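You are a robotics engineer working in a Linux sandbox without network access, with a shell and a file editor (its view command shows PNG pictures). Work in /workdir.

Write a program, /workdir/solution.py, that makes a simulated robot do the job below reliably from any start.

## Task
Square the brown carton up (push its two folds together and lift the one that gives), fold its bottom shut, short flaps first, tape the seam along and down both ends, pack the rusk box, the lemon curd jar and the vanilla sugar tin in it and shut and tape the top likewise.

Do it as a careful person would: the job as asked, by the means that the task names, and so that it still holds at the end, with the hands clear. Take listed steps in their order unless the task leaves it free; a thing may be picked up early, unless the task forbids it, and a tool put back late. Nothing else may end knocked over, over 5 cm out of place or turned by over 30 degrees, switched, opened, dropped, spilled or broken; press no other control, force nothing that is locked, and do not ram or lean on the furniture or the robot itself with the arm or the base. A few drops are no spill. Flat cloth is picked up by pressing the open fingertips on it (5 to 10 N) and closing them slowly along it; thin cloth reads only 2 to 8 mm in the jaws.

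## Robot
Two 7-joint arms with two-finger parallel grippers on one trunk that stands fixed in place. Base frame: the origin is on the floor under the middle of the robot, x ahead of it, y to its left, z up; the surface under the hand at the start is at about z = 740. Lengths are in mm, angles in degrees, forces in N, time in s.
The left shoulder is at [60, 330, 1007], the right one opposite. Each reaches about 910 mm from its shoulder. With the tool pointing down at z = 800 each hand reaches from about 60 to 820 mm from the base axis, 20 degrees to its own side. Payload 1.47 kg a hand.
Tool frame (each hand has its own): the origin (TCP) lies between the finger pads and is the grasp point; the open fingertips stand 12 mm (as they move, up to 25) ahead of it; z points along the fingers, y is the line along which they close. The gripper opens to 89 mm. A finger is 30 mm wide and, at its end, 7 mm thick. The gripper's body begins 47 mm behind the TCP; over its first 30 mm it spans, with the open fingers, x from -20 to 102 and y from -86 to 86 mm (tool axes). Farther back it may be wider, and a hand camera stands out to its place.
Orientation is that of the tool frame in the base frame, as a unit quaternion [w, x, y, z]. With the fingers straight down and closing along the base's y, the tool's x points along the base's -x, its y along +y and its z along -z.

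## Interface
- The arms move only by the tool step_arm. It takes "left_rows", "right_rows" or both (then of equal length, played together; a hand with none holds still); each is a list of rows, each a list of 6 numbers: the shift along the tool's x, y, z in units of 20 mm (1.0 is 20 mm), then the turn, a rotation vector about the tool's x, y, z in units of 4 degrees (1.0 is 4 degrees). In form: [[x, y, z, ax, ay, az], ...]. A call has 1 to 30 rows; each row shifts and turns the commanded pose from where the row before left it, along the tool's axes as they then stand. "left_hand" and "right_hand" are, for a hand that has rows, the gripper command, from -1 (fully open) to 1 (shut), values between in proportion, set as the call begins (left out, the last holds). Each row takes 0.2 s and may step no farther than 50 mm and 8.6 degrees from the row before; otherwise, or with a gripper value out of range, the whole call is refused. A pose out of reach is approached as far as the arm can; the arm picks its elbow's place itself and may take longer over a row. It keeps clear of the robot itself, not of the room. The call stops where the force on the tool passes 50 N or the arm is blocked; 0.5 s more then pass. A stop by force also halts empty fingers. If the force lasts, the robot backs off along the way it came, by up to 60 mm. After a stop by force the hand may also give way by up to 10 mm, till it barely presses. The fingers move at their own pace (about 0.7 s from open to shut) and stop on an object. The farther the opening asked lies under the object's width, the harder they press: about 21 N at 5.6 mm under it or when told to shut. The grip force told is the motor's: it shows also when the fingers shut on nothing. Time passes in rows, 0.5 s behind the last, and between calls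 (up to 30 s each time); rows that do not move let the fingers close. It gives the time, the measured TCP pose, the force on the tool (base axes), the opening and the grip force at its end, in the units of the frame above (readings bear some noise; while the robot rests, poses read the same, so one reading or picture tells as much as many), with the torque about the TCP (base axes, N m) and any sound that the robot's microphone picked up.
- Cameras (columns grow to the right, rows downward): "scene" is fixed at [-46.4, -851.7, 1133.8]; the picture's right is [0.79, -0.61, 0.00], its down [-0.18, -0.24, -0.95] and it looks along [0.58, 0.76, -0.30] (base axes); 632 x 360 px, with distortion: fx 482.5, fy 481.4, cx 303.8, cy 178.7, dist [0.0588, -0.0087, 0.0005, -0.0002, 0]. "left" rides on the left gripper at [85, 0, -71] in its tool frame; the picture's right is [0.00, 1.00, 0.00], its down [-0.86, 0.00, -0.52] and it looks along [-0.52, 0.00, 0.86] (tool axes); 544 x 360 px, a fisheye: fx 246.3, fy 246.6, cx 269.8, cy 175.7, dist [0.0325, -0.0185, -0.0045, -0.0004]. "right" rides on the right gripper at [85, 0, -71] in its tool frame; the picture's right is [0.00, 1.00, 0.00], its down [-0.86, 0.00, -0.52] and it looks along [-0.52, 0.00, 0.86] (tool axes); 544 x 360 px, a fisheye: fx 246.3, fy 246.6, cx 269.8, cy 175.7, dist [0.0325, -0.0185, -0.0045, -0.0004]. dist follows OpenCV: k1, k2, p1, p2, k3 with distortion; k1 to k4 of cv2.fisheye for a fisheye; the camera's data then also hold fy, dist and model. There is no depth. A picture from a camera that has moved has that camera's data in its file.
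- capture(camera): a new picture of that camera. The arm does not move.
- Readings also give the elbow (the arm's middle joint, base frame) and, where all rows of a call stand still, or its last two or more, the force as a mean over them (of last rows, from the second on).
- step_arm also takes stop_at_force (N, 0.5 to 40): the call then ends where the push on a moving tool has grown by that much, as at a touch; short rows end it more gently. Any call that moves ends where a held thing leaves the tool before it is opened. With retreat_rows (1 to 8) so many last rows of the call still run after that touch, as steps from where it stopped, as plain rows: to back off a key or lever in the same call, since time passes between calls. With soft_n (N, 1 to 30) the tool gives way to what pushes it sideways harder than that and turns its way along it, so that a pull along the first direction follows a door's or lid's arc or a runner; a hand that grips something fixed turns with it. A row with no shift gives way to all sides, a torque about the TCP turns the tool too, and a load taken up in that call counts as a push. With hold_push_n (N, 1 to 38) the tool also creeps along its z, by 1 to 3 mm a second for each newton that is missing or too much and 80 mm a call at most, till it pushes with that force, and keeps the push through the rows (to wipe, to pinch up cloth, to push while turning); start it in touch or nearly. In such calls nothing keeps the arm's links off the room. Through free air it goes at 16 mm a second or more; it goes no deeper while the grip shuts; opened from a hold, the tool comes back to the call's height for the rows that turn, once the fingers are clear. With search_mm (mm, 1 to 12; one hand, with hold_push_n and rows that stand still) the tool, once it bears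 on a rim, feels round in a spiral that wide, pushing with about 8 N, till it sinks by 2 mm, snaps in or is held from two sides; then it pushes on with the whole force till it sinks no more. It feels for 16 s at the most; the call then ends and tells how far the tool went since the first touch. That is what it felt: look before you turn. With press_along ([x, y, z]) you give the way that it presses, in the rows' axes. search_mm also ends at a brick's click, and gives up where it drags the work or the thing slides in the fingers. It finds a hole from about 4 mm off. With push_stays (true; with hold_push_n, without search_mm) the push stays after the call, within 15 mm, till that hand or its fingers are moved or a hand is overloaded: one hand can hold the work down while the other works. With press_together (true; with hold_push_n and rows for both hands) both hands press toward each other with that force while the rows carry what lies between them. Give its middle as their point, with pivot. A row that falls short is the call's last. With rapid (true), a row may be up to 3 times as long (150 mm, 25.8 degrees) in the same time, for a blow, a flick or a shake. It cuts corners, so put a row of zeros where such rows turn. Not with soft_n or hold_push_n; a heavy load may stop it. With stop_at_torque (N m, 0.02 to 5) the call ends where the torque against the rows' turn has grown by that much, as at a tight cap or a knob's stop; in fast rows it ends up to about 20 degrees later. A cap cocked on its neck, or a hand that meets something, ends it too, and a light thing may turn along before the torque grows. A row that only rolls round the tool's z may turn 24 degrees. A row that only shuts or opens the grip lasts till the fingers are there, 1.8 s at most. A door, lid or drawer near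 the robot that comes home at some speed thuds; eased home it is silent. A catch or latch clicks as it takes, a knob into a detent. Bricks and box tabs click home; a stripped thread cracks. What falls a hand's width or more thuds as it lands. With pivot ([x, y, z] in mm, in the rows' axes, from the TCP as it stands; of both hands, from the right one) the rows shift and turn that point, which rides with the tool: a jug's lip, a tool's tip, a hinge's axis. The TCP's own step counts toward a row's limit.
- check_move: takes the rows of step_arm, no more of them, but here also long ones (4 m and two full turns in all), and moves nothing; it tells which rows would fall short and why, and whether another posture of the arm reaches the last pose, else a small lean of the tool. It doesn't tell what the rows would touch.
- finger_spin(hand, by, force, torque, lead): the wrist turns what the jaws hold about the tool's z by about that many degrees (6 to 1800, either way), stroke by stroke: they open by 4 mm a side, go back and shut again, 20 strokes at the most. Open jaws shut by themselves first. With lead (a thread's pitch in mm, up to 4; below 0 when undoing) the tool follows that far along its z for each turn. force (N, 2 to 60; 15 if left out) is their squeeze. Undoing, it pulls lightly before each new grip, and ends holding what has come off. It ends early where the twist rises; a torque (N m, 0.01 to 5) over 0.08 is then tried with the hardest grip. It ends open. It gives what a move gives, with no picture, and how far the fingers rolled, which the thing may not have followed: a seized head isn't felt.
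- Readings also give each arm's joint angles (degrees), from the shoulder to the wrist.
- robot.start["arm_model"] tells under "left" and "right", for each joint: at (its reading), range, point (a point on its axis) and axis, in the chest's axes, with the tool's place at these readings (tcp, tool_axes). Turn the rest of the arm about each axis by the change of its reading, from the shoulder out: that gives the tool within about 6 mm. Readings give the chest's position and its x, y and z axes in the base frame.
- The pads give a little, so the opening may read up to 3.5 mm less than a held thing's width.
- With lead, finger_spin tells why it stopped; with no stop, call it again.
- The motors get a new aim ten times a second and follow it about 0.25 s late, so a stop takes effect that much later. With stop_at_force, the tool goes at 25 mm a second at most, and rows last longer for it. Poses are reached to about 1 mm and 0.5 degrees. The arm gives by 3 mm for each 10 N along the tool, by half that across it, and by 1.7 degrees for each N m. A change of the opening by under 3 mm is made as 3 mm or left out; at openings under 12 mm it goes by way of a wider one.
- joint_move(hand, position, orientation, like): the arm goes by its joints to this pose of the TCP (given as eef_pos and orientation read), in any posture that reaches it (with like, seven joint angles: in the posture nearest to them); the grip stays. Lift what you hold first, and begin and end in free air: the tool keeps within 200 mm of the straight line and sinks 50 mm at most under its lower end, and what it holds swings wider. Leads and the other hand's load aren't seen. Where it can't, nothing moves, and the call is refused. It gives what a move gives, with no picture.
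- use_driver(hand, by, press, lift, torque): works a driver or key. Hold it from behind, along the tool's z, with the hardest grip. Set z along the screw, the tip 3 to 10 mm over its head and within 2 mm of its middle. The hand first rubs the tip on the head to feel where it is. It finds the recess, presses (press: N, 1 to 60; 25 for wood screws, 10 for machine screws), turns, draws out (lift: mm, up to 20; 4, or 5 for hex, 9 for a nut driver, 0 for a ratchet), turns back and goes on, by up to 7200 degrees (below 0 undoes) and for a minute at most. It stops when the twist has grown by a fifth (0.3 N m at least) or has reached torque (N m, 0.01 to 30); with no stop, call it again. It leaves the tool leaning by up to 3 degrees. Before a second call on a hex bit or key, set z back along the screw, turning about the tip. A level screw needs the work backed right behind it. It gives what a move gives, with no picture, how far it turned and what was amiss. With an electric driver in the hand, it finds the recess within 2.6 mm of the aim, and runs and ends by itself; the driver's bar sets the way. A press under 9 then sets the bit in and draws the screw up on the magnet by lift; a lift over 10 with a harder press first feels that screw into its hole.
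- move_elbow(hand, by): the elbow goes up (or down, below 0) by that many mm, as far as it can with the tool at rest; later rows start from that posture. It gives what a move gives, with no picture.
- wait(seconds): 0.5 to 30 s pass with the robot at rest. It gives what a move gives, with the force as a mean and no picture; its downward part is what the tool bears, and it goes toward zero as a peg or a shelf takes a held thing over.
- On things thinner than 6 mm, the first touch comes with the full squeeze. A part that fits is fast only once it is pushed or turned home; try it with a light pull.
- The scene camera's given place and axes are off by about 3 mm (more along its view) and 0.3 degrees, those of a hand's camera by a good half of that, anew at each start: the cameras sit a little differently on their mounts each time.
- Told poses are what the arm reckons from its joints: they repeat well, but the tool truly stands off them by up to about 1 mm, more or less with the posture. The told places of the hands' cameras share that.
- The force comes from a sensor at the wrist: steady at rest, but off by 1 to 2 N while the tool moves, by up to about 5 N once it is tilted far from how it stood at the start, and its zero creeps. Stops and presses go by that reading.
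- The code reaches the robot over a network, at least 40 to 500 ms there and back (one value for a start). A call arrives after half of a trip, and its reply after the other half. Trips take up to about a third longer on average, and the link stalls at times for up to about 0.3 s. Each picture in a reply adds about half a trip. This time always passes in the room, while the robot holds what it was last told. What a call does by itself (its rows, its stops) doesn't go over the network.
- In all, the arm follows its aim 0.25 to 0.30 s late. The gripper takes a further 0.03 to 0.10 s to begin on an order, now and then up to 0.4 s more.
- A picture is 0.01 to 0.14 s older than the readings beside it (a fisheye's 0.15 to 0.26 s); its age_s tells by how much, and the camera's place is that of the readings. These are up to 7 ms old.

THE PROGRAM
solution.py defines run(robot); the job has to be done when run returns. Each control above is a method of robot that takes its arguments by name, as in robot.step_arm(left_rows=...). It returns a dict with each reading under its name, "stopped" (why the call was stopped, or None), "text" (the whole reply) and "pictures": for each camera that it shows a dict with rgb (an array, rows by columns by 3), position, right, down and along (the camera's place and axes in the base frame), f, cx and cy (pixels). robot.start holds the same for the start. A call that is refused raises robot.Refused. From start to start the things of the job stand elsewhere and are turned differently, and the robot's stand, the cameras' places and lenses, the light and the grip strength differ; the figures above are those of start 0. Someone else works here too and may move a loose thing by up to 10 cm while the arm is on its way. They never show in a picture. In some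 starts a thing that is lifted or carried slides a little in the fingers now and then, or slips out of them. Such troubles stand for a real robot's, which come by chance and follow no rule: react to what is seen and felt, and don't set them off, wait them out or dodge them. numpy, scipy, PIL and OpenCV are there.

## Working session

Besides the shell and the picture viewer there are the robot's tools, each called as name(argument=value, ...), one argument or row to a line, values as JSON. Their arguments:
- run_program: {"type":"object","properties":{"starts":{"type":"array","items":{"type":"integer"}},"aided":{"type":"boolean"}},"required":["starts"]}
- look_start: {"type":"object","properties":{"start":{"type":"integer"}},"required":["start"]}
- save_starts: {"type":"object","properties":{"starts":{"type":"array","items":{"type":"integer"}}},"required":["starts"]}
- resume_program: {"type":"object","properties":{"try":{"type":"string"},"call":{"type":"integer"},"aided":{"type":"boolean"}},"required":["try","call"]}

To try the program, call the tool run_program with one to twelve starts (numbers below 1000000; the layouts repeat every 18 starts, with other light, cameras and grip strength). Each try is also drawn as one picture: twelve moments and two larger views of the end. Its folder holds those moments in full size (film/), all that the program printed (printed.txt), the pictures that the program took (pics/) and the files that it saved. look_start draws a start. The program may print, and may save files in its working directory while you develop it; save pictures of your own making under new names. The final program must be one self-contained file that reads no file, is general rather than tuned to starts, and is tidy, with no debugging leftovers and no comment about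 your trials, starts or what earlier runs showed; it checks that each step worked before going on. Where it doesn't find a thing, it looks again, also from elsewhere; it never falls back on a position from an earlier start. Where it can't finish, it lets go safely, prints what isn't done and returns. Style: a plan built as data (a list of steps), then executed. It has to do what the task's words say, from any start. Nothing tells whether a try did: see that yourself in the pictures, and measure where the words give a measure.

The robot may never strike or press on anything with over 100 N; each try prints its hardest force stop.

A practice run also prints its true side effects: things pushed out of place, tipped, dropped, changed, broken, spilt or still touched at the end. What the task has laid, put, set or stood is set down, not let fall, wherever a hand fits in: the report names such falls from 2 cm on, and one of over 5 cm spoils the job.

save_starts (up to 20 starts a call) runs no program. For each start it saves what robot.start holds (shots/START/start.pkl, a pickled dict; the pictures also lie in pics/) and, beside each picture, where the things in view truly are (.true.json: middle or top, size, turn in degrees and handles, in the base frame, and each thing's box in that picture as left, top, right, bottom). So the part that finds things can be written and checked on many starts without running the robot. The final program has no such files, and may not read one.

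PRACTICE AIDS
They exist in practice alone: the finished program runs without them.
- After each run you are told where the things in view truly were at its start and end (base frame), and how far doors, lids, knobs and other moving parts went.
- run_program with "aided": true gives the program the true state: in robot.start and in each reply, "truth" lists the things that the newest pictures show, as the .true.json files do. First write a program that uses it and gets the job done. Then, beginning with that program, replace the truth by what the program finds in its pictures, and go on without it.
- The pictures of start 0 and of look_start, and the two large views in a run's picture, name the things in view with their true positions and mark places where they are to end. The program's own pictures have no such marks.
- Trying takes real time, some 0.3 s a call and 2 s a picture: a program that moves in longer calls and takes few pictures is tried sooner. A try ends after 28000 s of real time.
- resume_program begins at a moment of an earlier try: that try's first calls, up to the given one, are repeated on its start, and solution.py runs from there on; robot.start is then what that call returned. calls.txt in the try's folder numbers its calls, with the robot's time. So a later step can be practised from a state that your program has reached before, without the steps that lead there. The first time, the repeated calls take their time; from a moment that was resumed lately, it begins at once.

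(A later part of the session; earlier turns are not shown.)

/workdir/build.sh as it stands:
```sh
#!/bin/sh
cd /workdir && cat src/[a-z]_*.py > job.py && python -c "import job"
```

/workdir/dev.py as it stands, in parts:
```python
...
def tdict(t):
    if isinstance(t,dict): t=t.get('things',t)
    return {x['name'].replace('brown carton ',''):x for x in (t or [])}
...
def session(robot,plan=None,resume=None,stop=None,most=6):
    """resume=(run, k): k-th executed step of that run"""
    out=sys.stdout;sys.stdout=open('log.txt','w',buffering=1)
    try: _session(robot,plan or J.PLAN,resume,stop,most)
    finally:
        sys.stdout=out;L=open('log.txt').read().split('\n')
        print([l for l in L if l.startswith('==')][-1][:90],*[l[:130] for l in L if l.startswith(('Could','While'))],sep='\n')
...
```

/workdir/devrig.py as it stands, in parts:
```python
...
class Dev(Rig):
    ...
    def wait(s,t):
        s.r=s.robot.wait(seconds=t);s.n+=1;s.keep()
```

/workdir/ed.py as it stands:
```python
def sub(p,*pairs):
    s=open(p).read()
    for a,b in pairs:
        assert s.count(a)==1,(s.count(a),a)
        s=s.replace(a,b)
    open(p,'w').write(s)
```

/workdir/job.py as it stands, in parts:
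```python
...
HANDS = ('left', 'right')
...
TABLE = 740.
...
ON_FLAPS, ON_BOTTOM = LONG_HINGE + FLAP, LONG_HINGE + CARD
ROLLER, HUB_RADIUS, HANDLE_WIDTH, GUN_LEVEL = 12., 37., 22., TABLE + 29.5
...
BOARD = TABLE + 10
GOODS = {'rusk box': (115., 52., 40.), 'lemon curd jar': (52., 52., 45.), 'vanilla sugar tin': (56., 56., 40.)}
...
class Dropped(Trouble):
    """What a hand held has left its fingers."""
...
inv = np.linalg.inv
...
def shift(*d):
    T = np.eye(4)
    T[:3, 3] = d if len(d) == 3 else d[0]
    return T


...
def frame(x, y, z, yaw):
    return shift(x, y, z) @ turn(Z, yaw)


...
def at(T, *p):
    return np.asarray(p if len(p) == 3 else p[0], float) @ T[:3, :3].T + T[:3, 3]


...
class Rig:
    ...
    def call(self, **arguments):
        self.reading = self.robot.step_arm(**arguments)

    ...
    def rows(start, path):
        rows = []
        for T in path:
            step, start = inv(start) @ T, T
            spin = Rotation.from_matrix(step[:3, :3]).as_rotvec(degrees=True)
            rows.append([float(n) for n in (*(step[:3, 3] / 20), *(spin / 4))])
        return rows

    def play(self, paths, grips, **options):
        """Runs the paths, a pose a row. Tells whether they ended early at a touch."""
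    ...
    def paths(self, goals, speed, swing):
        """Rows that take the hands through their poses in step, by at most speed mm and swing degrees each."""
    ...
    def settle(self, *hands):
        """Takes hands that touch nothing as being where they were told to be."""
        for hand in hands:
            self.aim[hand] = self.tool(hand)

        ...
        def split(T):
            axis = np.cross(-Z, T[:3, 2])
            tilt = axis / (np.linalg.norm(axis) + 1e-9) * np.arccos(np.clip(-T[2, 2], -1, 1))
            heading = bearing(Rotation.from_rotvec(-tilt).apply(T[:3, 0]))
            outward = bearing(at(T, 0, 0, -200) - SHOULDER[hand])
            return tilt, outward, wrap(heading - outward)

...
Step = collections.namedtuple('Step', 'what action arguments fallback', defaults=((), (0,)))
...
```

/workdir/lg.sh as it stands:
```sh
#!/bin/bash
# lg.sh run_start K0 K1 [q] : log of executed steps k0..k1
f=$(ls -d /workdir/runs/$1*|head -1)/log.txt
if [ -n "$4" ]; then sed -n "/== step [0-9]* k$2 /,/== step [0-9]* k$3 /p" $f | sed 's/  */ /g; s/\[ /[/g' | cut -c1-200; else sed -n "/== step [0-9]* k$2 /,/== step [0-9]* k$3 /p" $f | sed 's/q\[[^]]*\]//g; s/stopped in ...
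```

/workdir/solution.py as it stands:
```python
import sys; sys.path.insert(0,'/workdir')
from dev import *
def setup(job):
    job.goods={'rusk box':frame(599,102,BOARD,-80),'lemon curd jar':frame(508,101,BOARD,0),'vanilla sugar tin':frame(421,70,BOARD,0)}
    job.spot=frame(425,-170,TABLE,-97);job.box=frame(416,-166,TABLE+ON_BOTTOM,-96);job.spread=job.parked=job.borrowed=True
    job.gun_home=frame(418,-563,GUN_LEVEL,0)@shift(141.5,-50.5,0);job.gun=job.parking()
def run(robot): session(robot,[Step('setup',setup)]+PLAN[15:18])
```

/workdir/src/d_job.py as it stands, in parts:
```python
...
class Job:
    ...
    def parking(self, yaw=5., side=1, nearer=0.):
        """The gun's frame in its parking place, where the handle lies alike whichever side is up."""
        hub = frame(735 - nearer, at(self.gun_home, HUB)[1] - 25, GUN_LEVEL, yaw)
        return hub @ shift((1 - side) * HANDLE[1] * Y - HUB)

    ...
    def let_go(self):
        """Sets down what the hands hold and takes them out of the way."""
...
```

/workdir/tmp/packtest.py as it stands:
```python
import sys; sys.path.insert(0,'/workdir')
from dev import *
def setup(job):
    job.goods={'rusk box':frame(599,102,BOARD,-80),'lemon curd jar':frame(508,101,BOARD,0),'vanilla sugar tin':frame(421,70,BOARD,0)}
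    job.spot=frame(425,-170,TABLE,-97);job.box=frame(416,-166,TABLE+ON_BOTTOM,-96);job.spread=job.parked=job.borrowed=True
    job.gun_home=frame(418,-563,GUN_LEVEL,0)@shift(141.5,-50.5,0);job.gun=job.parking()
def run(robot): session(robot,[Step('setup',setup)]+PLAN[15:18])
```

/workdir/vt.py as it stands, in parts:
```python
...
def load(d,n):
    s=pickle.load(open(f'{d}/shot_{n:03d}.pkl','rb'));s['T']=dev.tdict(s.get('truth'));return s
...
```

```bash
cd /workdir && cp job.py solution.py; ./lg.sh 089_start4006 1 3 | head -50
```

```text
== step 1 k1 (resume call 0) pack the rusk box
 #1 s15 r:[353 -159 1130] F[-0.4 0.3 -0.3] w0 
 SEE#3 spread 0.50 [417 -167 793] -96 err [-3.7 2.2 0. ] skew=4 long=-58 uneven=-2 | btf=-52 ftf=-51 ltf=0 lw=92 rtf=-0 1.8s
 SEE#3 rusk box 0.27 [233 -328 743] -90 err [359.7 -435.4 -10.2] | 1.0s
 #4 s13 r:[399 -501 1030] F[-0.4 0.7 -0.2] w0 
 SEE#6 rusk box 0.96 [599 103 750] -80 err [-0.6 0.4 -0.2] | 0.2s
 #7 s13 l:[599 103 989] F[-0.3 0.7 0.2] w72 
 #8 s12 l:[599 103 878] F[-0.3 0.3 0.5] w72 
 SEE#10 rusk box 0.96 [597 102 750] -80 err [-0.6 -1.5 0. ] | 0.0s
 #11 s3 l:[597 103 829] F[-0.4 0.6 0.3] w72 
 #12 s7 l:[598 103 811] F[-0.5 0.8 1.9] w72 S 6 (left hand): the force on the tool changed by as much as was asked; the c
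TROUBLE the fingers do not get round the rusk box | [1425, 1391, 49] row 6 (left hand): the force on the tool changed by as much as was asked; the com
 TRUE [491, -178, 792.0] -96.0 90 bBf=90 bw=88 fBf=90 ftf=-51 lBf=90 ltf=0 lw=92 rtf=-0 rw=92 rusk box:[570, 111, 770.0]-81,0 lemon curd jar:[508, 101
 TRUE [491, -178, 792.0] -96.0 90 btf=-52 bw=88 fBf=90 ftf=-51 lBf=90 ltf=0 lw=92 rtf=-0 rw=92 rusk box:[570, 111, 770.0]-81,0 lemon curd jar:[508, 10
Could not pack the rusk box: the fingers do not get round the rusk box.
 #15 s10 l:[597 100 1000] F[-0.1 0.4 -0.1] w72 r:[399 -500 1045] F[-0.6 0.4 -0.1] w0 
 #16 s19 l:[399 501 1029] F[-0.6 0.2 0. ] w72 
 #17 s7 r:[400 -500 1029] F[-0.5 0.3 0.2] w0 
== step 1 k2 (resume call 17) pack the rusk box
 #18 s15 r:[351 -160 1132] F[-0.6 0.5 -0.2] w0 
 SEE#20 spread 0.46 [417 -167 793] -97 err [-3.5 2. -0.6] skew=3 long=-61 uneven=0 | btf=-52 ftf=-51 ltf=0 lw=92 rtf=-0 1.7s
 SEE#20 rusk box 0.26 [233 -328 743] 89 err [380.9 -401.8 -9.8] | 0.9s
 #21 s13 r:[401 -499 1028] F[-0.5 0.5 0. ] w0 
 #22 s13 l:[533 103 1029] F[-0.4 -0.1 0.3] w72 
 #23 s3 l:[533 102 1000] F[-0.4 -0.3 0.5] w72 
 SEE#25 rusk box 0.94 [570 112 750] -82 err [-0.9 0.5 -0.6] | 0.2s
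 #26 s13 l:[570 111 990] F[-0.2 -0.2 0.2] w72 
 #27 s12 l:[570 112 879] F[-0.2 0. 0.4] w72 
 SEE#29 rusk box 0.63 [572 110 750] -82 err [1.3 2.1 -1.2] | 0.0s
 #30 s1 l:[570 112 879] F[0. -0.2 0.4] w0 
 #31 s4 l:[574 102 824] F[-0.5 -0.2 0. ] w0 
 #32 s13 l:[574 101 817] F[-0.3 -0.3 0.6] w0 S 10 (left hand): the force on the tool changed by as much as was asked; the 
 #33 s3 l:[574 102 848] F[-0.3 -0.1 0.1] w0 
 #34 s1 l:[573 102 848] F[-0.2 -0.2 0.1] w72 
 #35 s3 l:[566 151 829] F[-0.2 -0.4 0.1] w72 
 #36 s7 l:[567 151 793] F[-0.1 -0.2 0.4] w72 
 #37 s1 l:[567 151 794] F[-0.2 0.1 0.4] w49 
 #38 s5 l:[590 154 794] F[-1.5 0.5 2.8] w49 
 #39 s1 l:[589 154 793] F[-0.3 0.1 0. ] w72 
 #40 s3 l:[589 154 829] F[-0.2 0. -0.1] w72 
 #41 s3 l:[596 113 828] F[-0.2 -0.3 0.2] w72 
 #42 s7 l:[596 113 794] F[0. -0.1 0.4] w72 
 #43 s1 l:[596 113 794] F[-0.3 0.1 0.8] w49 
 #44 s26 l:[423 -168 984] F[-0.3 0.2 -0.5] w49 
 #45 s5 l:[423 -168 937] F[-0.3 -0.1 -0.7] w49 
 #46 s13 l:[421 -167 811] F[-0.4 -0.2 -0.5] w49 
 #47 s11 l:[421 -167 787] F[-0.2 -0.7 0.5] w49 S 10 (left hand): the force on the tool changed by as much as was asked; the 
 #48 s1 l:[421 -167 787] F[0. -0.2 0.3] w58 
 #49 s11 l:[421 -167 948] F[-0.1 -0.2 0.1] w58 
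 #50 s8 l:[450 92 948] F[-0.5 0.1 0.5] w58 
```

```bash
cd /workdir; cat tmp/droptest.py; cat > tmp/gooddrop.py <<'E'
import sys; sys.path.insert(0,'/workdir')
from dev import *
import dev
SEED=1;DROPS=3
rng=np.random.default_rng(SEED);OUT=[]
def setup(job):
    job.goods={'rusk box':frame(599,102,BOARD,-80),'lemon curd jar':frame(508,101,BOARD,0),'vanilla sugar tin':frame(421,70,BOARD,0)}
    job.spot=frame(425,-170,TABLE,-97);job.box=frame(416,-166,TABLE+ON_BOTTOM,-96);job.spread=job.parked=job.borrowed=True
    job.gun_home=frame(418,-563,GUN_LEVEL,0)@shift(141.5,-50.5,0);job.gun=job.parking()
    rig=job.rig;play=rig.play
    def dropping(paths,grips,**o):
        n=len(next(iter(paths.values())));h=next(iter(paths))
        if h in rig.holds and n>12 and not o and job.left>0 and paths[h][-1][2,3]>950:
            job.left-=1;k=int(rng.uniform(.15,1)*n)
            play({h:paths[h][:k]},grips);p=rig.aim[h][:3,3].round()
            rig.call(**{h+'_rows':rig.rows(rig.aim[h],paths[h][k:k+2]),h+'_hand':-.6});del rig.holds[h];rig.settle(*HANDS)
            rig.robot.wait(seconds=2);T={}
            for c in('scene',h): rig.robot.capture(camera=c);T.update(tdict(rig.robot.last.get('truth')))
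            t=T.get(job.now);print('DROP',job.now,f'{k}/{n}',p,at(inv(job.box),p)[:2].round(),'->',t and (t['centre'],at(inv(job.box),t['centre'])[:2].round(),t['tilt']))
            raise Dropped('test')
        return play(paths,grips,**o)
    rig.play=dropping
def pack(job,name):
    if getattr(job,'now',None)!=name: job.now,job.left=name,DROPS
    try: job.pack(name)
    except Trouble as e:
        if 'nowhere' not in str(e): raise
        print('DROP gave up on',name,e);job.packed.add(name)
def run(robot):
    session(robot,[Step('setup',setup)]+[Step('pack '+n,pack,(n,)) for n in GOODS],most=30)
    print(*[l for l in open('log.txt') if l.startswith('DROP')],sep='')
E
cp tmp/gooddrop.py solution.py
```

```text
import sys; sys.path.insert(0,'/workdir')
import dev,job as J
from dev import *
def arm(targets,gun=True):
    """opens the fingers after so many rows of carrying, once for each target"""
    play=J.Rig.play;take=J.Rig.take;st=dict(rows=None)
    def taken(s,hand,width,opening,name):
        take(s,hand,width,opening,name)
        st['rows']=0 if targets and (s.robot.step in(8,22) if gun else name in GOODS) else None
    def played(s,paths,grips,**o):
        n=len(next(iter(paths.values())));h=next(iter(s.holds),None)
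        if st['rows'] is None or h not in paths: return play(s,paths,grips,**o)
        k=targets[0]-st['rows']
        if k>=n: st['rows']+=n;return play(s,paths,grips,**o)
        t=targets.pop(0);st['rows']=None
        if k>0: play(s,{a:p[:k] for a,p in paths.items()},grips,**o)
        w=s.holds.pop(h);play(s,{a:p[k:k+2] for a,p in paths.items()},{h:w+9});s.settle(*HANDS);s.robot.wait(seconds=1.5)
        print('DROP',t,s.aim[h][:3,3].round());raise Dropped('dropped on purpose')
    J.Rig.play,J.Rig.take,J.TRIES=played,taken,9
def run(robot):
    y=robot.start['right_eef_pos'][0]
    rng=np.random.default_rng(int(y*10))
    arm([int(x+rng.integers(-2,3)) for x in (14,21,27,33,39,45,52)])
    session(robot,stop=9,most=12)
```

resume_program(
  try="088_start4006",
  call=255,
  aided=true,
)

```text
start 4006: the program ran to its end; ended at 855 s after 124 calls; force stops 0; side effects: gift rusks was dropped, not set down; rusk box was let fall 19 cm into its place; picture: runs/090_start4006/film.png
truly, at the start (base frame, mm): brown carton middle [459.0, -179.0, 742.0], turned -95.0 degrees; rusk box middle [599.0, 102.0, 770.0], turned -80.0 degrees; brown carton inside top [415.0, -175.0, 818.0], turned -95.0 degrees; lemon curd jar middle [508.0, 101.0, 772.0], turned -83.0 degrees; vanilla sugar tin middle [421.0, 70.0, 770.0], turned -83.0 degrees; gift board middle [510.0, 91.0, 745.0], turned -83.0 degrees; brown carton back bottom flap middle [357.0, -321.0, 751.0], turned to 0.0 degrees (shut 90.0, open 0.0); brown carton back wall middle [446.0, -329.0, 751.0], turned to 178.0 degrees (shut 90.0, open 0.0); brown carton front bottom flap middle [371.0, -171.0, 742.0], turned to 0.0 degrees (shut 90.0, open 0.0); brown carton left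 bottom flap middle [378.0, -137.0, 748.0], turned to 0.0 degrees (shut 90.0, open 0.0); brown carton left wall middle [462.0, -144.0, 748.0], turned to 2.0 degrees (shut 90.0, open 0.0); brown carton back top flap middle [534.0, -337.0, 751.0], turned to 0.0 degrees (shut 90.0, open 0.0); brown carton front top flap middle [548.0, -187.0, 742.0], turned to 0.0 degrees (shut 90.0, open 0.0); brown carton left top flap middle [547.0, -152.0, 748.0], turned to 0.0 degrees (shut 90.0, open 0.0); carton leaflet middle [813.0, 23.0, 873.0], turned -93.0 degrees; red tape gun middle [418.0, -563.0, 769.0], turned 0.0 degrees
truly, at the end (base frame, mm): brown carton middle [499.0, -182.0, 792.0], turned -97.0 degrees; rusk box middle [431.0, -199.0, 771.0], turned -11.0 degrees; brown carton inside top [423.0, -173.0, 748.0], turned -97.0 degrees; lemon curd jar middle [508.0, 101.0, 772.0], turned -83.0 degrees; vanilla sugar tin middle [421.0, 70.0, 770.0], turned -83.0 degrees; brown carton right top flap middle [410.0, -282.0, 877.0], turned to -1.5 degrees (shut 90.0, open 0.0); brown carton right wall middle [410.0, -281.0, 792.0], turned to 92.3 degrees (shut 90.0, open 0.0); brown carton front top flap middle [528.0, -186.0, 867.0], turned to -50.8 degrees (shut 90.0, open 0.0); brown carton right bottom flap middle [416.0, -243.0, 746.0], turned to 89.8 degrees (shut 90.0, open 0.0); brown carton back top flap middle [318.0, -154.0, 867.0], turned to -51.4 degrees (shut 90.0, open 0.0); red tape gun middle [694.0, -594.0, 769.0], turned 4.0 degrees; brown carton back wall middle [347.0, -157.0, 792.0], turned to 87.7 degrees (shut 90.0, open 0.0); brown carton front bottom flap middle [461.0, -177.0, 742.0], turned to 90.1 degrees (shut 90.0, open 0.0); brown carton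 back bottom flap middle [385.0, -162.0, 742.0], turned to 90.1 degrees (shut 90.0, open 0.0)
truly, parts that move: brown carton back bottom flap turns from 90 (shut) to 0 (open) degrees: 0 at the start, 0 to 90.2 on the way, 90.1 at the end; brown carton back wall turns from 90 (shut) to 0 (open) degrees: 178 at the start, 87.7 to 178 on the way, 87.7 at the end; brown carton front bottom flap turns from 90 (shut) to 0 (open) degrees: 0 at the start, 0 to 90.2 on the way, 90.1 at the end; brown carton left bottom flap turns from 90 (shut) to 0 (open) degrees: 0 at the start, 0 to 89.9 on the way, 89.8 at the end; brown carton left wall turns from 90 (shut) to 0 (open) degrees: 2 at the start, 2 to 92.3 on the way, 92.3 at the end; brown carton back top flap turns from 90 (shut) to 0 (open) degrees: 0 at the start, -51.8 to 0 on the way, -51.4 at the end; brown carton front top flap turns from 90 (shut) to 0 (open) degrees: 0 at the start, -51.1 to 0 on the way, -50.8 at the end; brown carton left top flap turns from 90 (shut) to 0 (open) degrees: 0 at the start, 0 to 0.5 on the way, 0.5 at the end
== end; undone 3
Could not pack rusk box: the fingers do not get round the rusk box.
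Could not pack rusk box: test.
Could not pack rusk box: test.
Could not pack rusk box: the fingers missed the rusk box.
Could not pack rusk box: the fingers missed the rusk box.
DROP rusk box 15/26 [528.   4. 984.] [-183.   91.] -> ([529.0, -13.0, 767.0], array([-166.,   94.]), 7)
DROP rusk box 19/20 [ 430. -155.  984.] [-13.  12.] -> ([412.0, -220.0, 772.0], array([53.,  1.]), 90)
```

```bash
cd /workdir && cp job.py solution.py; for r in 071_start1005 087_start3011; do cat runs/$r/printed.txt; python - <<E
import glob,json
for f in sorted(glob.glob('/workdir/runs/$r/pics/*.json')):
    j=json.load(open(f));n=int(f.split('/')[-1][:3])
    if 280<n<440: print(f.split('/')[-1][:5],[round(x) for x in j['position']],end='; ')
print()
E
done; ls runs/090_start4006/shot* | tail -12 | tr '\n' ' '
```

```text
Could not pack the lemon curd jar: the fingers do not get round the lemon curd jar.
Could not pack the vanilla sugar tin: the right hand lost what it held.
The carton is packed, shut and taped.
282_l [440, -15, 967]; 297_r [422, -207, 1218]; 300_r [422, -207, 1218]; 305_l [465, 87, 1096]; 311_r [415, 177, 921]; 320_r [421, -205, 1219]; 325_l [459, 82, 1094]; 329_l [420, 58, 1096]; 335_r [492, 131, 924]; 353_r [420, -208, 1219]; 355_r [420, -208, 1219]; 360_l [518, 162, 1091]; 366_r [518, 54, 921]; 376_r [420, -208, 1219]; 381_l [517, 153, 1092]; 387_r [524, 57, 922]; 405_r [421, -207, 1219]; 407_r [421, -207, 1219]; 418_r [422, -206, 1208]; 420_r [422, -206, 1208]; 431_r [421, -206, 1210]; 434_r [421, -206, 1210]; 
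Could not pack the vanilla sugar tin: the left hand lost what it held.
Could not put the tape gun down: the right hand lost what it held.
The carton is packed, shut and taped.
292_r [439, -166, 1219]; 294_r [439, -166, 1219]; 300_l [503, 160, 1095]; 305_r [506, 54, 921]; 318_r [438, -165, 1219]; 320_r [438, -165, 1219]; 325_l [514, 251, 1090]; 330_l [570, 160, 923]; 340_r [439, -164, 1217]; 345_r [447, -66, 1090]; 349_r [434, -23, 1091]; 353_r [461, 82, 921]; 371_r [438, -163, 1219]; 373_r [438, -163, 1219]; 385_r [439, -166, 1209]; 388_r [439, -166, 1209]; 398_r [440, -167, 1210]; 401_r [440, -167, 1210]; 420_r [443, -237, 1146]; 424_r [655, -583, 1083]; 430_r [650, -584, 878]; 434_r [596, -432, 1099]; 438_r [562, -38, 980]; 
runs/090_start4006/shot_065.pkl runs/090_start4006/shot_077.pkl runs/090_start4006/shot_078.pkl runs/090_start4006/shot_079.pkl runs/090_start4006/shot_080.pkl runs/090_start4006/shot_086.pkl runs/090_start4006/shot_093.pkl runs/090_start4006/shot_094.pkl runs/090_start4006/shot_101.pkl runs/090_start4006/shot_112.pkl runs/090_start4006/shot_120.pkl runs/090_start4006/shot_121.pkl 
```

```bash
cd /workdir && python - <<'E'
from ed import sub
sub('tmp/gooddrop.py',("SEED=1;DROPS=3","SEED=2;DROPS=4"),("h+'_hand':-.6}","h+'_hand':1-(rig.holds[h]+8)/44.4}"),
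("job.now,job.left=name,DROPS","job.now,job.left,job.bad=name,DROPS,0"),
("        if 'nowhere' not in str(e): raise\n","        job.bad=0 if 'test' in str(e) else job.bad+1\n        if 'nowhere' not in str(e) and job.bad<2: raise\n        job.let_go()\n"),
("def run(robot):\n","def run(robot):\n    J.TRIES=12\n"),
("for n in GOODS]","for n in list(GOODS)[::-1]]"))
E
cp tmp/gooddrop.py solution.py
```

```text
(no output)
```

resume_program(
  try="088_start4006",
  call=255,
  aided=true,
)

```text
start 4006: the program ran to its end; ended at 1136 s after 272 calls; force stops 0; side effects: gift rusks was dropped, not set down; gift curd was dropped, not set down; rusk box was let fall 14 cm into its place; lemon curd jar was let fall 19 cm into its place; picture: runs/091_start4006/film.png
truly, at the start (base frame, mm): brown carton middle [459.0, -179.0, 742.0], turned -95.0 degrees; rusk box middle [599.0, 102.0, 770.0], turned -80.0 degrees; brown carton inside top [415.0, -175.0, 818.0], turned -95.0 degrees; lemon curd jar middle [508.0, 101.0, 772.0], turned -83.0 degrees; vanilla sugar tin middle [421.0, 70.0, 770.0], turned -83.0 degrees; gift board middle [510.0, 91.0, 745.0], turned -83.0 degrees; brown carton back bottom flap middle [357.0, -321.0, 751.0], turned to 0.0 degrees (shut 90.0, open 0.0); brown carton back wall middle [446.0, -329.0, 751.0], turned to 178.0 degrees (shut 90.0, open 0.0); brown carton front bottom flap middle [371.0, -171.0, 742.0], turned to 0.0 degrees (shut 90.0, open 0.0); brown carton left bottom flap middle [378.0, -137.0, 748.0], turned to 0.0 degrees (shut 90.0, open 0.0); brown carton left wall middle [462.0, -144.0, 748.0], turned to 2.0 degrees (shut 90.0, open 0.0); brown carton back top flap middle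 [534.0, -337.0, 751.0], turned to 0.0 degrees (shut 90.0, open 0.0); brown carton front top flap middle [548.0, -187.0, 742.0], turned to 0.0 degrees (shut 90.0, open 0.0); brown carton left top flap middle [547.0, -152.0, 748.0], turned to 0.0 degrees (shut 90.0, open 0.0); carton leaflet middle [813.0, 23.0, 873.0], turned -93.0 degrees; red tape gun middle [418.0, -563.0, 769.0], turned 0.0 degrees
truly, at the end (base frame, mm): brown carton middle [496.0, -189.0, 792.0], turned -96.0 degrees; rusk box middle [402.0, -193.0, 772.0], turned 98.0 degrees; brown carton inside top [420.0, -180.0, 748.0], turned -96.0 degrees; lemon curd jar middle [458.0, -171.0, 769.0], turned 94.0 degrees; vanilla sugar tin middle [411.0, -95.0, 767.0], turned -112.0 degrees; brown carton right top flap middle [408.0, -288.0, 877.0], turned to -0.0 degrees (shut 90.0, open 0.0); brown carton right wall middle [407.0, -288.0, 792.0], turned to 92.3 degrees (shut 90.0, open 0.0); brown carton front top flap middle [525.0, -192.0, 867.0], turned to -50.6 degrees (shut 90.0, open 0.0); brown carton right bottom flap middle [413.0, -251.0, 745.0], turned to 89.7 degrees (shut 90.0, open 0.0); brown carton back top flap middle [315.0, -162.0, 867.0], turned to -50.9 degrees (shut 90.0, open 0.0); brown carton back wall middle [344.0, -166.0, 792.0], turned to 87.7 degrees (shut 90.0, open 0.0); red tape gun middle [694.0, -594.0, 769.0], turned 4.0 degrees; brown carton front bottom flap middle [458.0, -185.0, 742.0], turned to 90.0 degrees (shut 90.0, open 0.0); brown carton back bottom flap middle [382.0, -170.0, 742.0], turned to 90.0 degrees (shut 90.0, open 0.0)
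truly, parts that move: brown carton back bottom flap turns from 90 (shut) to 0 (open) degrees: 0 at the start, 0 to 90.2 on the way, 90 at the end; brown carton back wall turns from 90 (shut) to 0 (open) degrees: 178 at the start, 87.7 to 178 on the way, 87.7 at the end; brown carton front bottom flap turns from 90 (shut) to 0 (open) degrees: 0 at the start, 0 to 90.2 on the way, 90 at the end; brown carton left bottom flap turns from 90 (shut) to 0 (open) degrees: 0 at the start, 0 to 89.9 on the way, 89.7 at the end; brown carton left wall turns from 90 (shut) to 0 (open) degrees: 2 at the start, 2 to 92.3 on the way, 92.3 at the end; brown carton back top flap turns from 90 (shut) to 0 (open) degrees: 0 at the start, -51.8 to 0 on the way, -50.9 at the end; brown carton front top flap turns from 90 (shut) to 0 (open) degrees: 0 at the start, -51.1 to 0 on the way, -50.6 at the end; brown carton left top flap turns from 90 (shut) to 0 (open) degrees: 0 at the start, -0.5 to 1.3 on the way, -0.5 at the end
== end; undone 0
Could not pack vanilla sugar tin: the fingers do not get round the vanilla sugar tin.
Could not pack vanilla sugar tin: test.
Could not pack vanilla sugar tin: test.
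Could not pack vanilla sugar tin: test.
Could not pack vanilla sugar tin: test.
Could not pack lemon curd jar: test.
Could not pack lemon curd jar: the fingers do not get round the lemon curd jar.
Could not pack rusk box: test.
Could not pack rusk box: the fingers do not get round the rusk box.
DROP vanilla sugar tin 7/20 [454.  81. 960.] [-250.   10.] -> ([440.0, 80.0, 770.0], array([-248.,   -4.]), 0)
DROP vanilla sugar tin 8/20 [446.  77. 984.] [-245.    2.] -> ([433.0, 72.0, 770.0], array([-239.,  -10.]), 0)
DROP vanilla sugar tin 16/20 [424. -43. 984.] [-124.   -7.] -> ([428.0, -13.0, 767.0], array([-154.,   -7.]), 163)
DROP vanilla sugar tin 5/26 [431.  -1. 913.] [-172.   -5.] -> ([458.0, -26.0, 760.0], array([-150.,   25.]), 180)
DROP lemon curd jar 17/26 [452. -67. 984.] [-108.   23.] -> ([461.0, -177.0, 770.0], array([-0., 45.]), 90)
DROP gave up on lemon curd jar the fingers do not get round the lemon curd jar
DROP rusk box 20/26 [483. -85. 984.] [-101.   49.] -> ([402.0, -193.0, 772.0], array([ 17., -18.]), 90)
DROP gave up on rusk box the fingers do not get round the rusk box
```

```bash
cd /workdir && ./build.sh && cp job.py solution.py && cp job.py keep/job_092.py && python -c "import solution" && awk 'length>120' solution.py | wc -l && diff keep/job_088.py solution.py
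```

```text
0
630,632c630,633
<                 values = figures[name] + share ** 1.5 * spread * np.linspace(-1, 1, 11)
<                 figures = max(({**figures, name: value} for value in values),
<                               key=lambda option: self.support(outline(option), base, place[None], span, blur).mean())
---
>                 options = [{**figures, name: figures[name] + share ** 1.5 * spread * s} for s in np.linspace(-1, 1, 11)]
>                 places = place + share * np.outer([0, -3, 3, -6, 6, -9, 9, -12, 12], Y)
>                 scores = np.array([self.support(outline(each), base, places, span, blur).mean(1) for each in options])
>                 figures, place = options[scores.max(1).argmax()], places[scores.max(0).argmax()]
1346a1348,1350
>     def neighbours(self, name):
>         return [T for other, T in self.goods.items() if other != name and other not in self.packed]
> 
1349,1350c1353
<         good = self.goods[name]
<         others = [T for other, T in self.goods.items() if other != name and other not in self.packed]
---
>         good, others = self.goods[name], self.neighbours(name)
1385a1389,1408
>     def take_good(self, name, hand, tool):
>         rig, width = self.rig, GOODS[name][1]
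>         require(not rig.move(**{hand: tool}, speed=5, stop_at_force=6), f'the fingers do not get round the {name}')
>         rig.take(hand, width - 1, width - 9, name)
> 
>     def make_room(self, name, hand, good, grip):
>         """Draws a box by its end away from a neighbour that stands where a finger has to go. Tells its frame then."""
>         rig = self.rig
>         for other in self.neighbours(name):
>             along, aside, _ = at(inv(good), other[:3, 3])
>             if name not in LIDS and abs(along) < 45 and abs(aside) < 80:
>                 end = shift(-np.copysign(42, along), 0, 0) @ grip
>                 rig.move(**{hand: raised(good @ end, 35)}, speed=20)
>                 self.take_good(name, hand, good @ end)
>                 good = self.goods[name] = good @ shift(0, aside - np.copysign(88, aside), 0)
>                 rig.move(**{hand: good @ end}, speed=5)
>                 rig.release(hand, GOODS[name][1] + 20)
>                 rig.move(**{hand: raised(good @ end, 35)}, speed=15)
>         return good
> 
1395a1419
>             T = self.make_room(name, hand, T, grip)
1401,1402c1425
<         require(not rig.move(**{hand: T @ grip}, speed=5, stop_at_force=6), f'the fingers do not get round the {name}')
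<         rig.take(hand, width - 1, width - 9, name)
---
>         self.take_good(name, hand, T @ grip)
```

run_program(
  starts=[5000,5001,5002,5003,5004,5005,5006,5007,5008,5009,5010,5011],
)

```text
start 5000: the program ran to its end; ended at 1234 s after 515 calls; force stops 0; side effects: none; picture: runs/092_start5000/film.png
truly, at the start (base frame, mm): brown carton middle [452.0, -45.0, 742.0], turned -66.0 degrees; rusk box middle [409.0, 216.0, 770.0], turned 129.0 degrees; brown carton inside top [411.0, -63.0, 818.0], turned -66.0 degrees; lemon curd jar middle [488.0, 261.0, 772.0], turned 126.0 degrees; vanilla sugar tin middle [549.0, 330.0, 770.0], turned 126.0 degrees; gift board middle [482.0, 269.0, 745.0], turned 126.0 degrees; brown carton left wall middle [438.0, -13.0, 748.0], turned to 2.0 degrees (shut 90.0, open 0.0); brown carton left bottom flap middle [360.0, -47.0, 748.0], turned to 0.0 degrees (shut 90.0, open 0.0); brown carton front bottom flap middle [371.0, -81.0, 742.0], turned to 0.0 degrees (shut 90.0, open 0.0); brown carton back wall middle [513.0, -183.0, 751.0], turned to 178.0 degrees (shut 90.0, open 0.0); brown carton left top flap middle [516.0, 21.0, 748.0], turned to 0.0 degrees (shut 90.0, open 0.0); brown carton front top flap middle [534.0, -10.0, 742.0], turned to 0.0 degrees (shut 90.0, open 0.0); brown carton back bottom flap middle [431.0, -218.0, 751.0], turned to 0.0 degrees (shut 90.0, open 0.0); brown carton back top flap middle [594.0, -147.0, 751.0], turned to 0.0 degrees (shut 90.0, open 0.0); brown carton right wall middle [527.0, -215.0, 744.0], turned to 2.0 degrees (shut 90.0, open 0.0); brown carton right bottom flap middle [449.0, -249.0, 744.0], turned to -0.0 degrees (shut 90.0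, open 0.0)
truly, at the end (base frame, mm): brown carton middle [497.0, -176.0, 792.0], turned -95.0 degrees; red tape gun middle [476.0, -417.0, 769.0], turned 1.0 degrees; brown carton right top flap middle [416.0, -240.0, 839.0], turned to 89.9 degrees (shut 90.0, open 0.0); brown carton right wall middle [411.0, -278.0, 792.0], turned to 92.1 degrees (shut 90.0, open 0.0); gift board middle [482.0, 269.0, 745.0], turned 126.0 degrees; checked napkin middle [575.0, -694.0, 758.0], its own corners [[612.0, -661.0, 741.0], [671.0, -752.0, 741.0], [587.0, -791.0, 741.0], [445.0, -585.0, 741.0]], 28% lying open; brown carton front top flap middle [459.0, -173.0, 843.0], turned to 90.0 degrees (shut 90.0, open 0.0); brown carton back top flap middle [382.0, -160.0, 843.0], turned to 90.3 degrees (shut 90.0, open 0.0); brown carton back wall middle [344.0, -157.0, 792.0], turned to 87.9 degrees (shut 90.0, open 0.0)
truly, parts that move: brown carton left wall turns from 90 (shut) to 0 (open) degrees: 2 at the start, 2 to 135 on the way, 92.1 at the end; brown carton left bottom flap turns from 90 (shut) to 0 (open) degrees: 0 at the start, 0 to 129.1 on the way, 89.7 at the end; brown carton front bottom flap turns from 90 (shut) to 0 (open) degrees: 0 at the start, 0 to 90.7 on the way, 90 at the end; brown carton back wall turns from 90 (shut) to 0 (open) degrees: 178 at the start, 45 to 178 on the way, 87.9 at the end; brown carton left top flap turns from 90 (shut) to 0 (open) degrees: 0 at the start, 0 to 95.3 on the way, 89.9 at the end; brown carton front top flap turns from 90 (shut) to 0 (open) degrees: 0 at the start, -94 to 90.3 on the way, 90 at the end; brown carton back bottom flap turns from 90 (shut) to 0 (open) degrees: 0 at the start, 0 to 90.3 on the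 way, 90 at the end; brown carton back top flap turns from 90 (shut) to 0 (open) degrees: 0 at the start, -96.5 to 90.4 on the way, 90.3 at the end
Could not check the tape on the top: tape is missing down the right end.
Could not check the tape on the top: tape is missing down the right end.
Could not check the tape on the top: tape is missing down the left end.
The carton is packed, shut and taped.

start 5001: the program ran to its end; ended at 1140 s after 474 calls; force stops 0; side effects: none; picture: runs/092_start5001/film.png
truly, at the start (base frame, mm): brown carton middle [413.0, -229.0, 742.0], turned -99.0 degrees; rusk box middle [390.0, 33.0, 770.0], turned 135.0 degrees; brown carton inside top [369.0, -222.0, 818.0], turned -99.0 degrees; lemon curd jar middle [464.0, 86.0, 772.0], turned 132.0 degrees; vanilla sugar tin middle [517.0, 161.0, 770.0], turned 132.0 degrees; brown carton back wall middle [389.0, -377.0, 751.0], turned to 178.0 degrees (shut 90.0, open 0.0); gift board middle [457.0, 93.0, 745.0], turned 132.0 degrees; brown carton back top flap middle [477.0, -391.0, 751.0], turned to 0.0 degrees (shut 90.0, open 0.0); brown carton front top flap middle [501.0, -243.0, 742.0], turned to 0.0 degrees (shut 90.0, open 0.0); brown carton left wall middle [419.0, -194.0, 748.0], turned to 2.0 degrees (shut 90.0, open 0.0); brown carton left top flap middle [503.0, -208.0, 748.0], turned to 0.0 degrees (shut 90.0, open 0.0); brown carton back bottom flap middle [302.0, -362.0, 751.0], turned to 0.0 degrees (shut 90.0, open 0.0); brown carton front bottom flap middle [326.0, -215.0, 742.0], turned to 0.0 degrees (shut 90.0, open 0.0); brown carton left bottom flap middle [335.0, -180.0, 748.0], turned to 0.0 degrees (shut 90.0, open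 0.0); red tape gun middle [375.0, -606.0, 769.0], turned 9.0 degrees; carton leaflet middle [761.0, -67.0, 873.0], turned -89.0 degrees
truly, at the end (base frame, mm): brown carton middle [513.0, -222.0, 792.0], turned -96.0 degrees; red tape gun middle [372.0, -607.0, 769.0], turned 9.0 degrees; brown carton right top flap middle [430.0, -285.0, 839.0], turned to 89.9 degrees (shut 90.0, open 0.0); brown carton right wall middle [424.0, -322.0, 792.0], turned to 92.2 degrees (shut 90.0, open 0.0); brown carton front top flap middle [475.0, -218.0, 843.0], turned to 90.1 degrees (shut 90.0, open 0.0); brown carton back top flap middle [398.0, -204.0, 843.0], turned to 90.3 degrees (shut 90.0, open 0.0); brown carton back wall middle [361.0, -200.0, 792.0], turned to 87.8 degrees (shut 90.0, open 0.0); brown carton left top flap middle [443.0, -138.0, 839.0], turned to 89.9 degrees (shut 90.0, open 0.0)
truly, parts that move: brown carton back wall turns from 90 (shut) to 0 (open) degrees: 178 at the start, 45 to 178 on the way, 87.8 at the end; brown carton back top flap turns from 90 (shut) to 0 (open) degrees: 0 at the start, -94.2 to 90.5 on the way, 90.3 at the end; brown carton front top flap turns from 90 (shut) to 0 (open) degrees: 0 at the start, -95.9 to 90.3 on the way, 90.1 at the end; brown carton left wall turns from 90 (shut) to 0 (open) degrees: 2 at the start, 2 to 135 on the way, 92.2 at the end; brown carton left top flap turns from 90 (shut) to 0 (open) degrees: 0 at the start, 0 to 96.1 on the way, 89.9 at the end; brown carton back bottom flap turns from 90 (shut) to 0 (open) degrees: 0 at the start, 0 to 90.3 on the way, 90 at the end; brown carton front bottom flap turns from 90 (shut) to 0 (open) degrees: 0 at the start, 0 to 90.6 on the way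, 90 at the end; brown carton left bottom flap turns from 90 (shut) to 0 (open) degrees: 0 at the start, 0 to 133.2 on the way, 89.7 at the end
Could not check the tape on the bottom: tape is missing down the left end.
Could not pack the vanilla sugar tin: the right hand lost what it held.
Could not check the tape on the top: tape is missing down the right end.
The carton is packed, shut and taped.

start 5002: the program ran to its end; ended at 1255 s after 516 calls; force stops 0; side effects: none; picture: runs/092_start5002/film.png
truly, at the start (base frame, mm): brown carton middle [458.0, -285.0, 742.0], turned -92.0 degrees; rusk box middle [511.0, -62.0, 770.0], turned -149.0 degrees; brown carton inside top [413.0, -284.0, 818.0], turned -92.0 degrees; lemon curd jar middle [478.0, 22.0, 772.0], turned -152.0 degrees; vanilla sugar tin middle [418.0, 93.0, 770.0], turned -152.0 degrees; brown carton left wall middle [459.0, -250.0, 748.0], turned to 2.0 degrees (shut 90.0, open 0.0); brown carton front bottom flap middle [369.0, -282.0, 742.0], turned to 0.0 degrees (shut 90.0, open 0.0); brown carton left bottom flap middle [374.0, -247.0, 748.0], turned to 0.0 degrees (shut 90.0, open 0.0); brown carton back wall middle [452.0, -435.0, 751.0], turned to 178.0 degrees (shut 90.0, open 0.0); brown carton back bottom flap middle [364.0, -432.0, 751.0], turned to 0.0 degrees (shut 90.0, open 0.0); brown carton left top flap middle [544.0, -253.0, 748.0], turned to 0.0 degrees (shut 90.0, open 0.0); brown carton front top flap middle [547.0, -288.0, 742.0], turned to 0.0 degrees (shut 90.0, open 0.0); brown carton back top flap middle [541.0, -438.0, 751.0], turned to 0.0 degrees (shut 90.0, open 0.0); gift board middle [469.0, 18.0, 745.0], turned -152.0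 degrees; red tape gun middle [464.0, -637.0, 769.0], turned 12.0 degrees
truly, at the end (base frame, mm): brown carton middle [500.0, -302.0, 792.0], turned -99.0 degrees; brown carton right top flap middle [415.0, -360.0, 839.0], turned to 89.9 degrees (shut 90.0, open 0.0); brown carton right wall middle [407.0, -397.0, 792.0], turned to 92.2 degrees (shut 90.0, open 0.0); brown carton front top flap middle [463.0, -296.0, 843.0], turned to 90.1 degrees (shut 90.0, open 0.0); brown carton back top flap middle [388.0, -277.0, 843.0], turned to 90.3 degrees (shut 90.0, open 0.0); red tape gun middle [461.0, -636.0, 769.0], turned 13.0 degrees; brown carton back wall middle [350.0, -271.0, 792.0], turned to 87.8 degrees (shut 90.0, open 0.0); brown carton left top flap middle [436.0, -214.0, 839.0], turned to 89.9 degrees (shut 90.0, open 0.0); brown carton left wall middle [444.0, -176.0, 792.0], turned to 92.2 degrees (shut 90.0, open 0.0)
truly, parts that move: brown carton left wall turns from 90 (shut) to 0 (open) degrees: 2 at the start, 2 to 135 on the way, 92.2 at the end; brown carton front bottom flap turns from 90 (shut) to 0 (open) degrees: 0 at the start, 0 to 90.6 on the way, 90 at the end; brown carton left bottom flap turns from 90 (shut) to 0 (open) degrees: 0 at the start, 0 to 128.5 on the way, 89.7 at the end; brown carton back wall turns from 90 (shut) to 0 (open) degrees: 178 at the start, 45 to 178 on the way, 87.8 at the end; brown carton back bottom flap turns from 90 (shut) to 0 (open) degrees: 0 at the start, 0 to 90.3 on the way, 90 at the end; brown carton left top flap turns from 90 (shut) to 0 (open) degrees: 0 at the start, 0 to 96.6 on the way, 89.9 at the end; brown carton front top flap turns from 90 (shut) to 0 (open) degrees: 0 at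 the start, -95.7 to 90.3 on the way, 90.1 at the end; brown carton back top flap turns from 90 (shut) to 0 (open) degrees: 0 at the start, -95.3 to 90.5 on the way, 90.3 at the end
Could not check the tape on the bottom: tape is missing down the left end.
Could not check the tape on the bottom: tape is missing down the left end.
Could not check the tape on the bottom: tape is missing down the left end.
The carton is packed, shut and taped.

start 5003: the program ran to its end; ended at 1081 s after 428 calls; force stops 0; side effects: none; picture: runs/092_start5003/film.png
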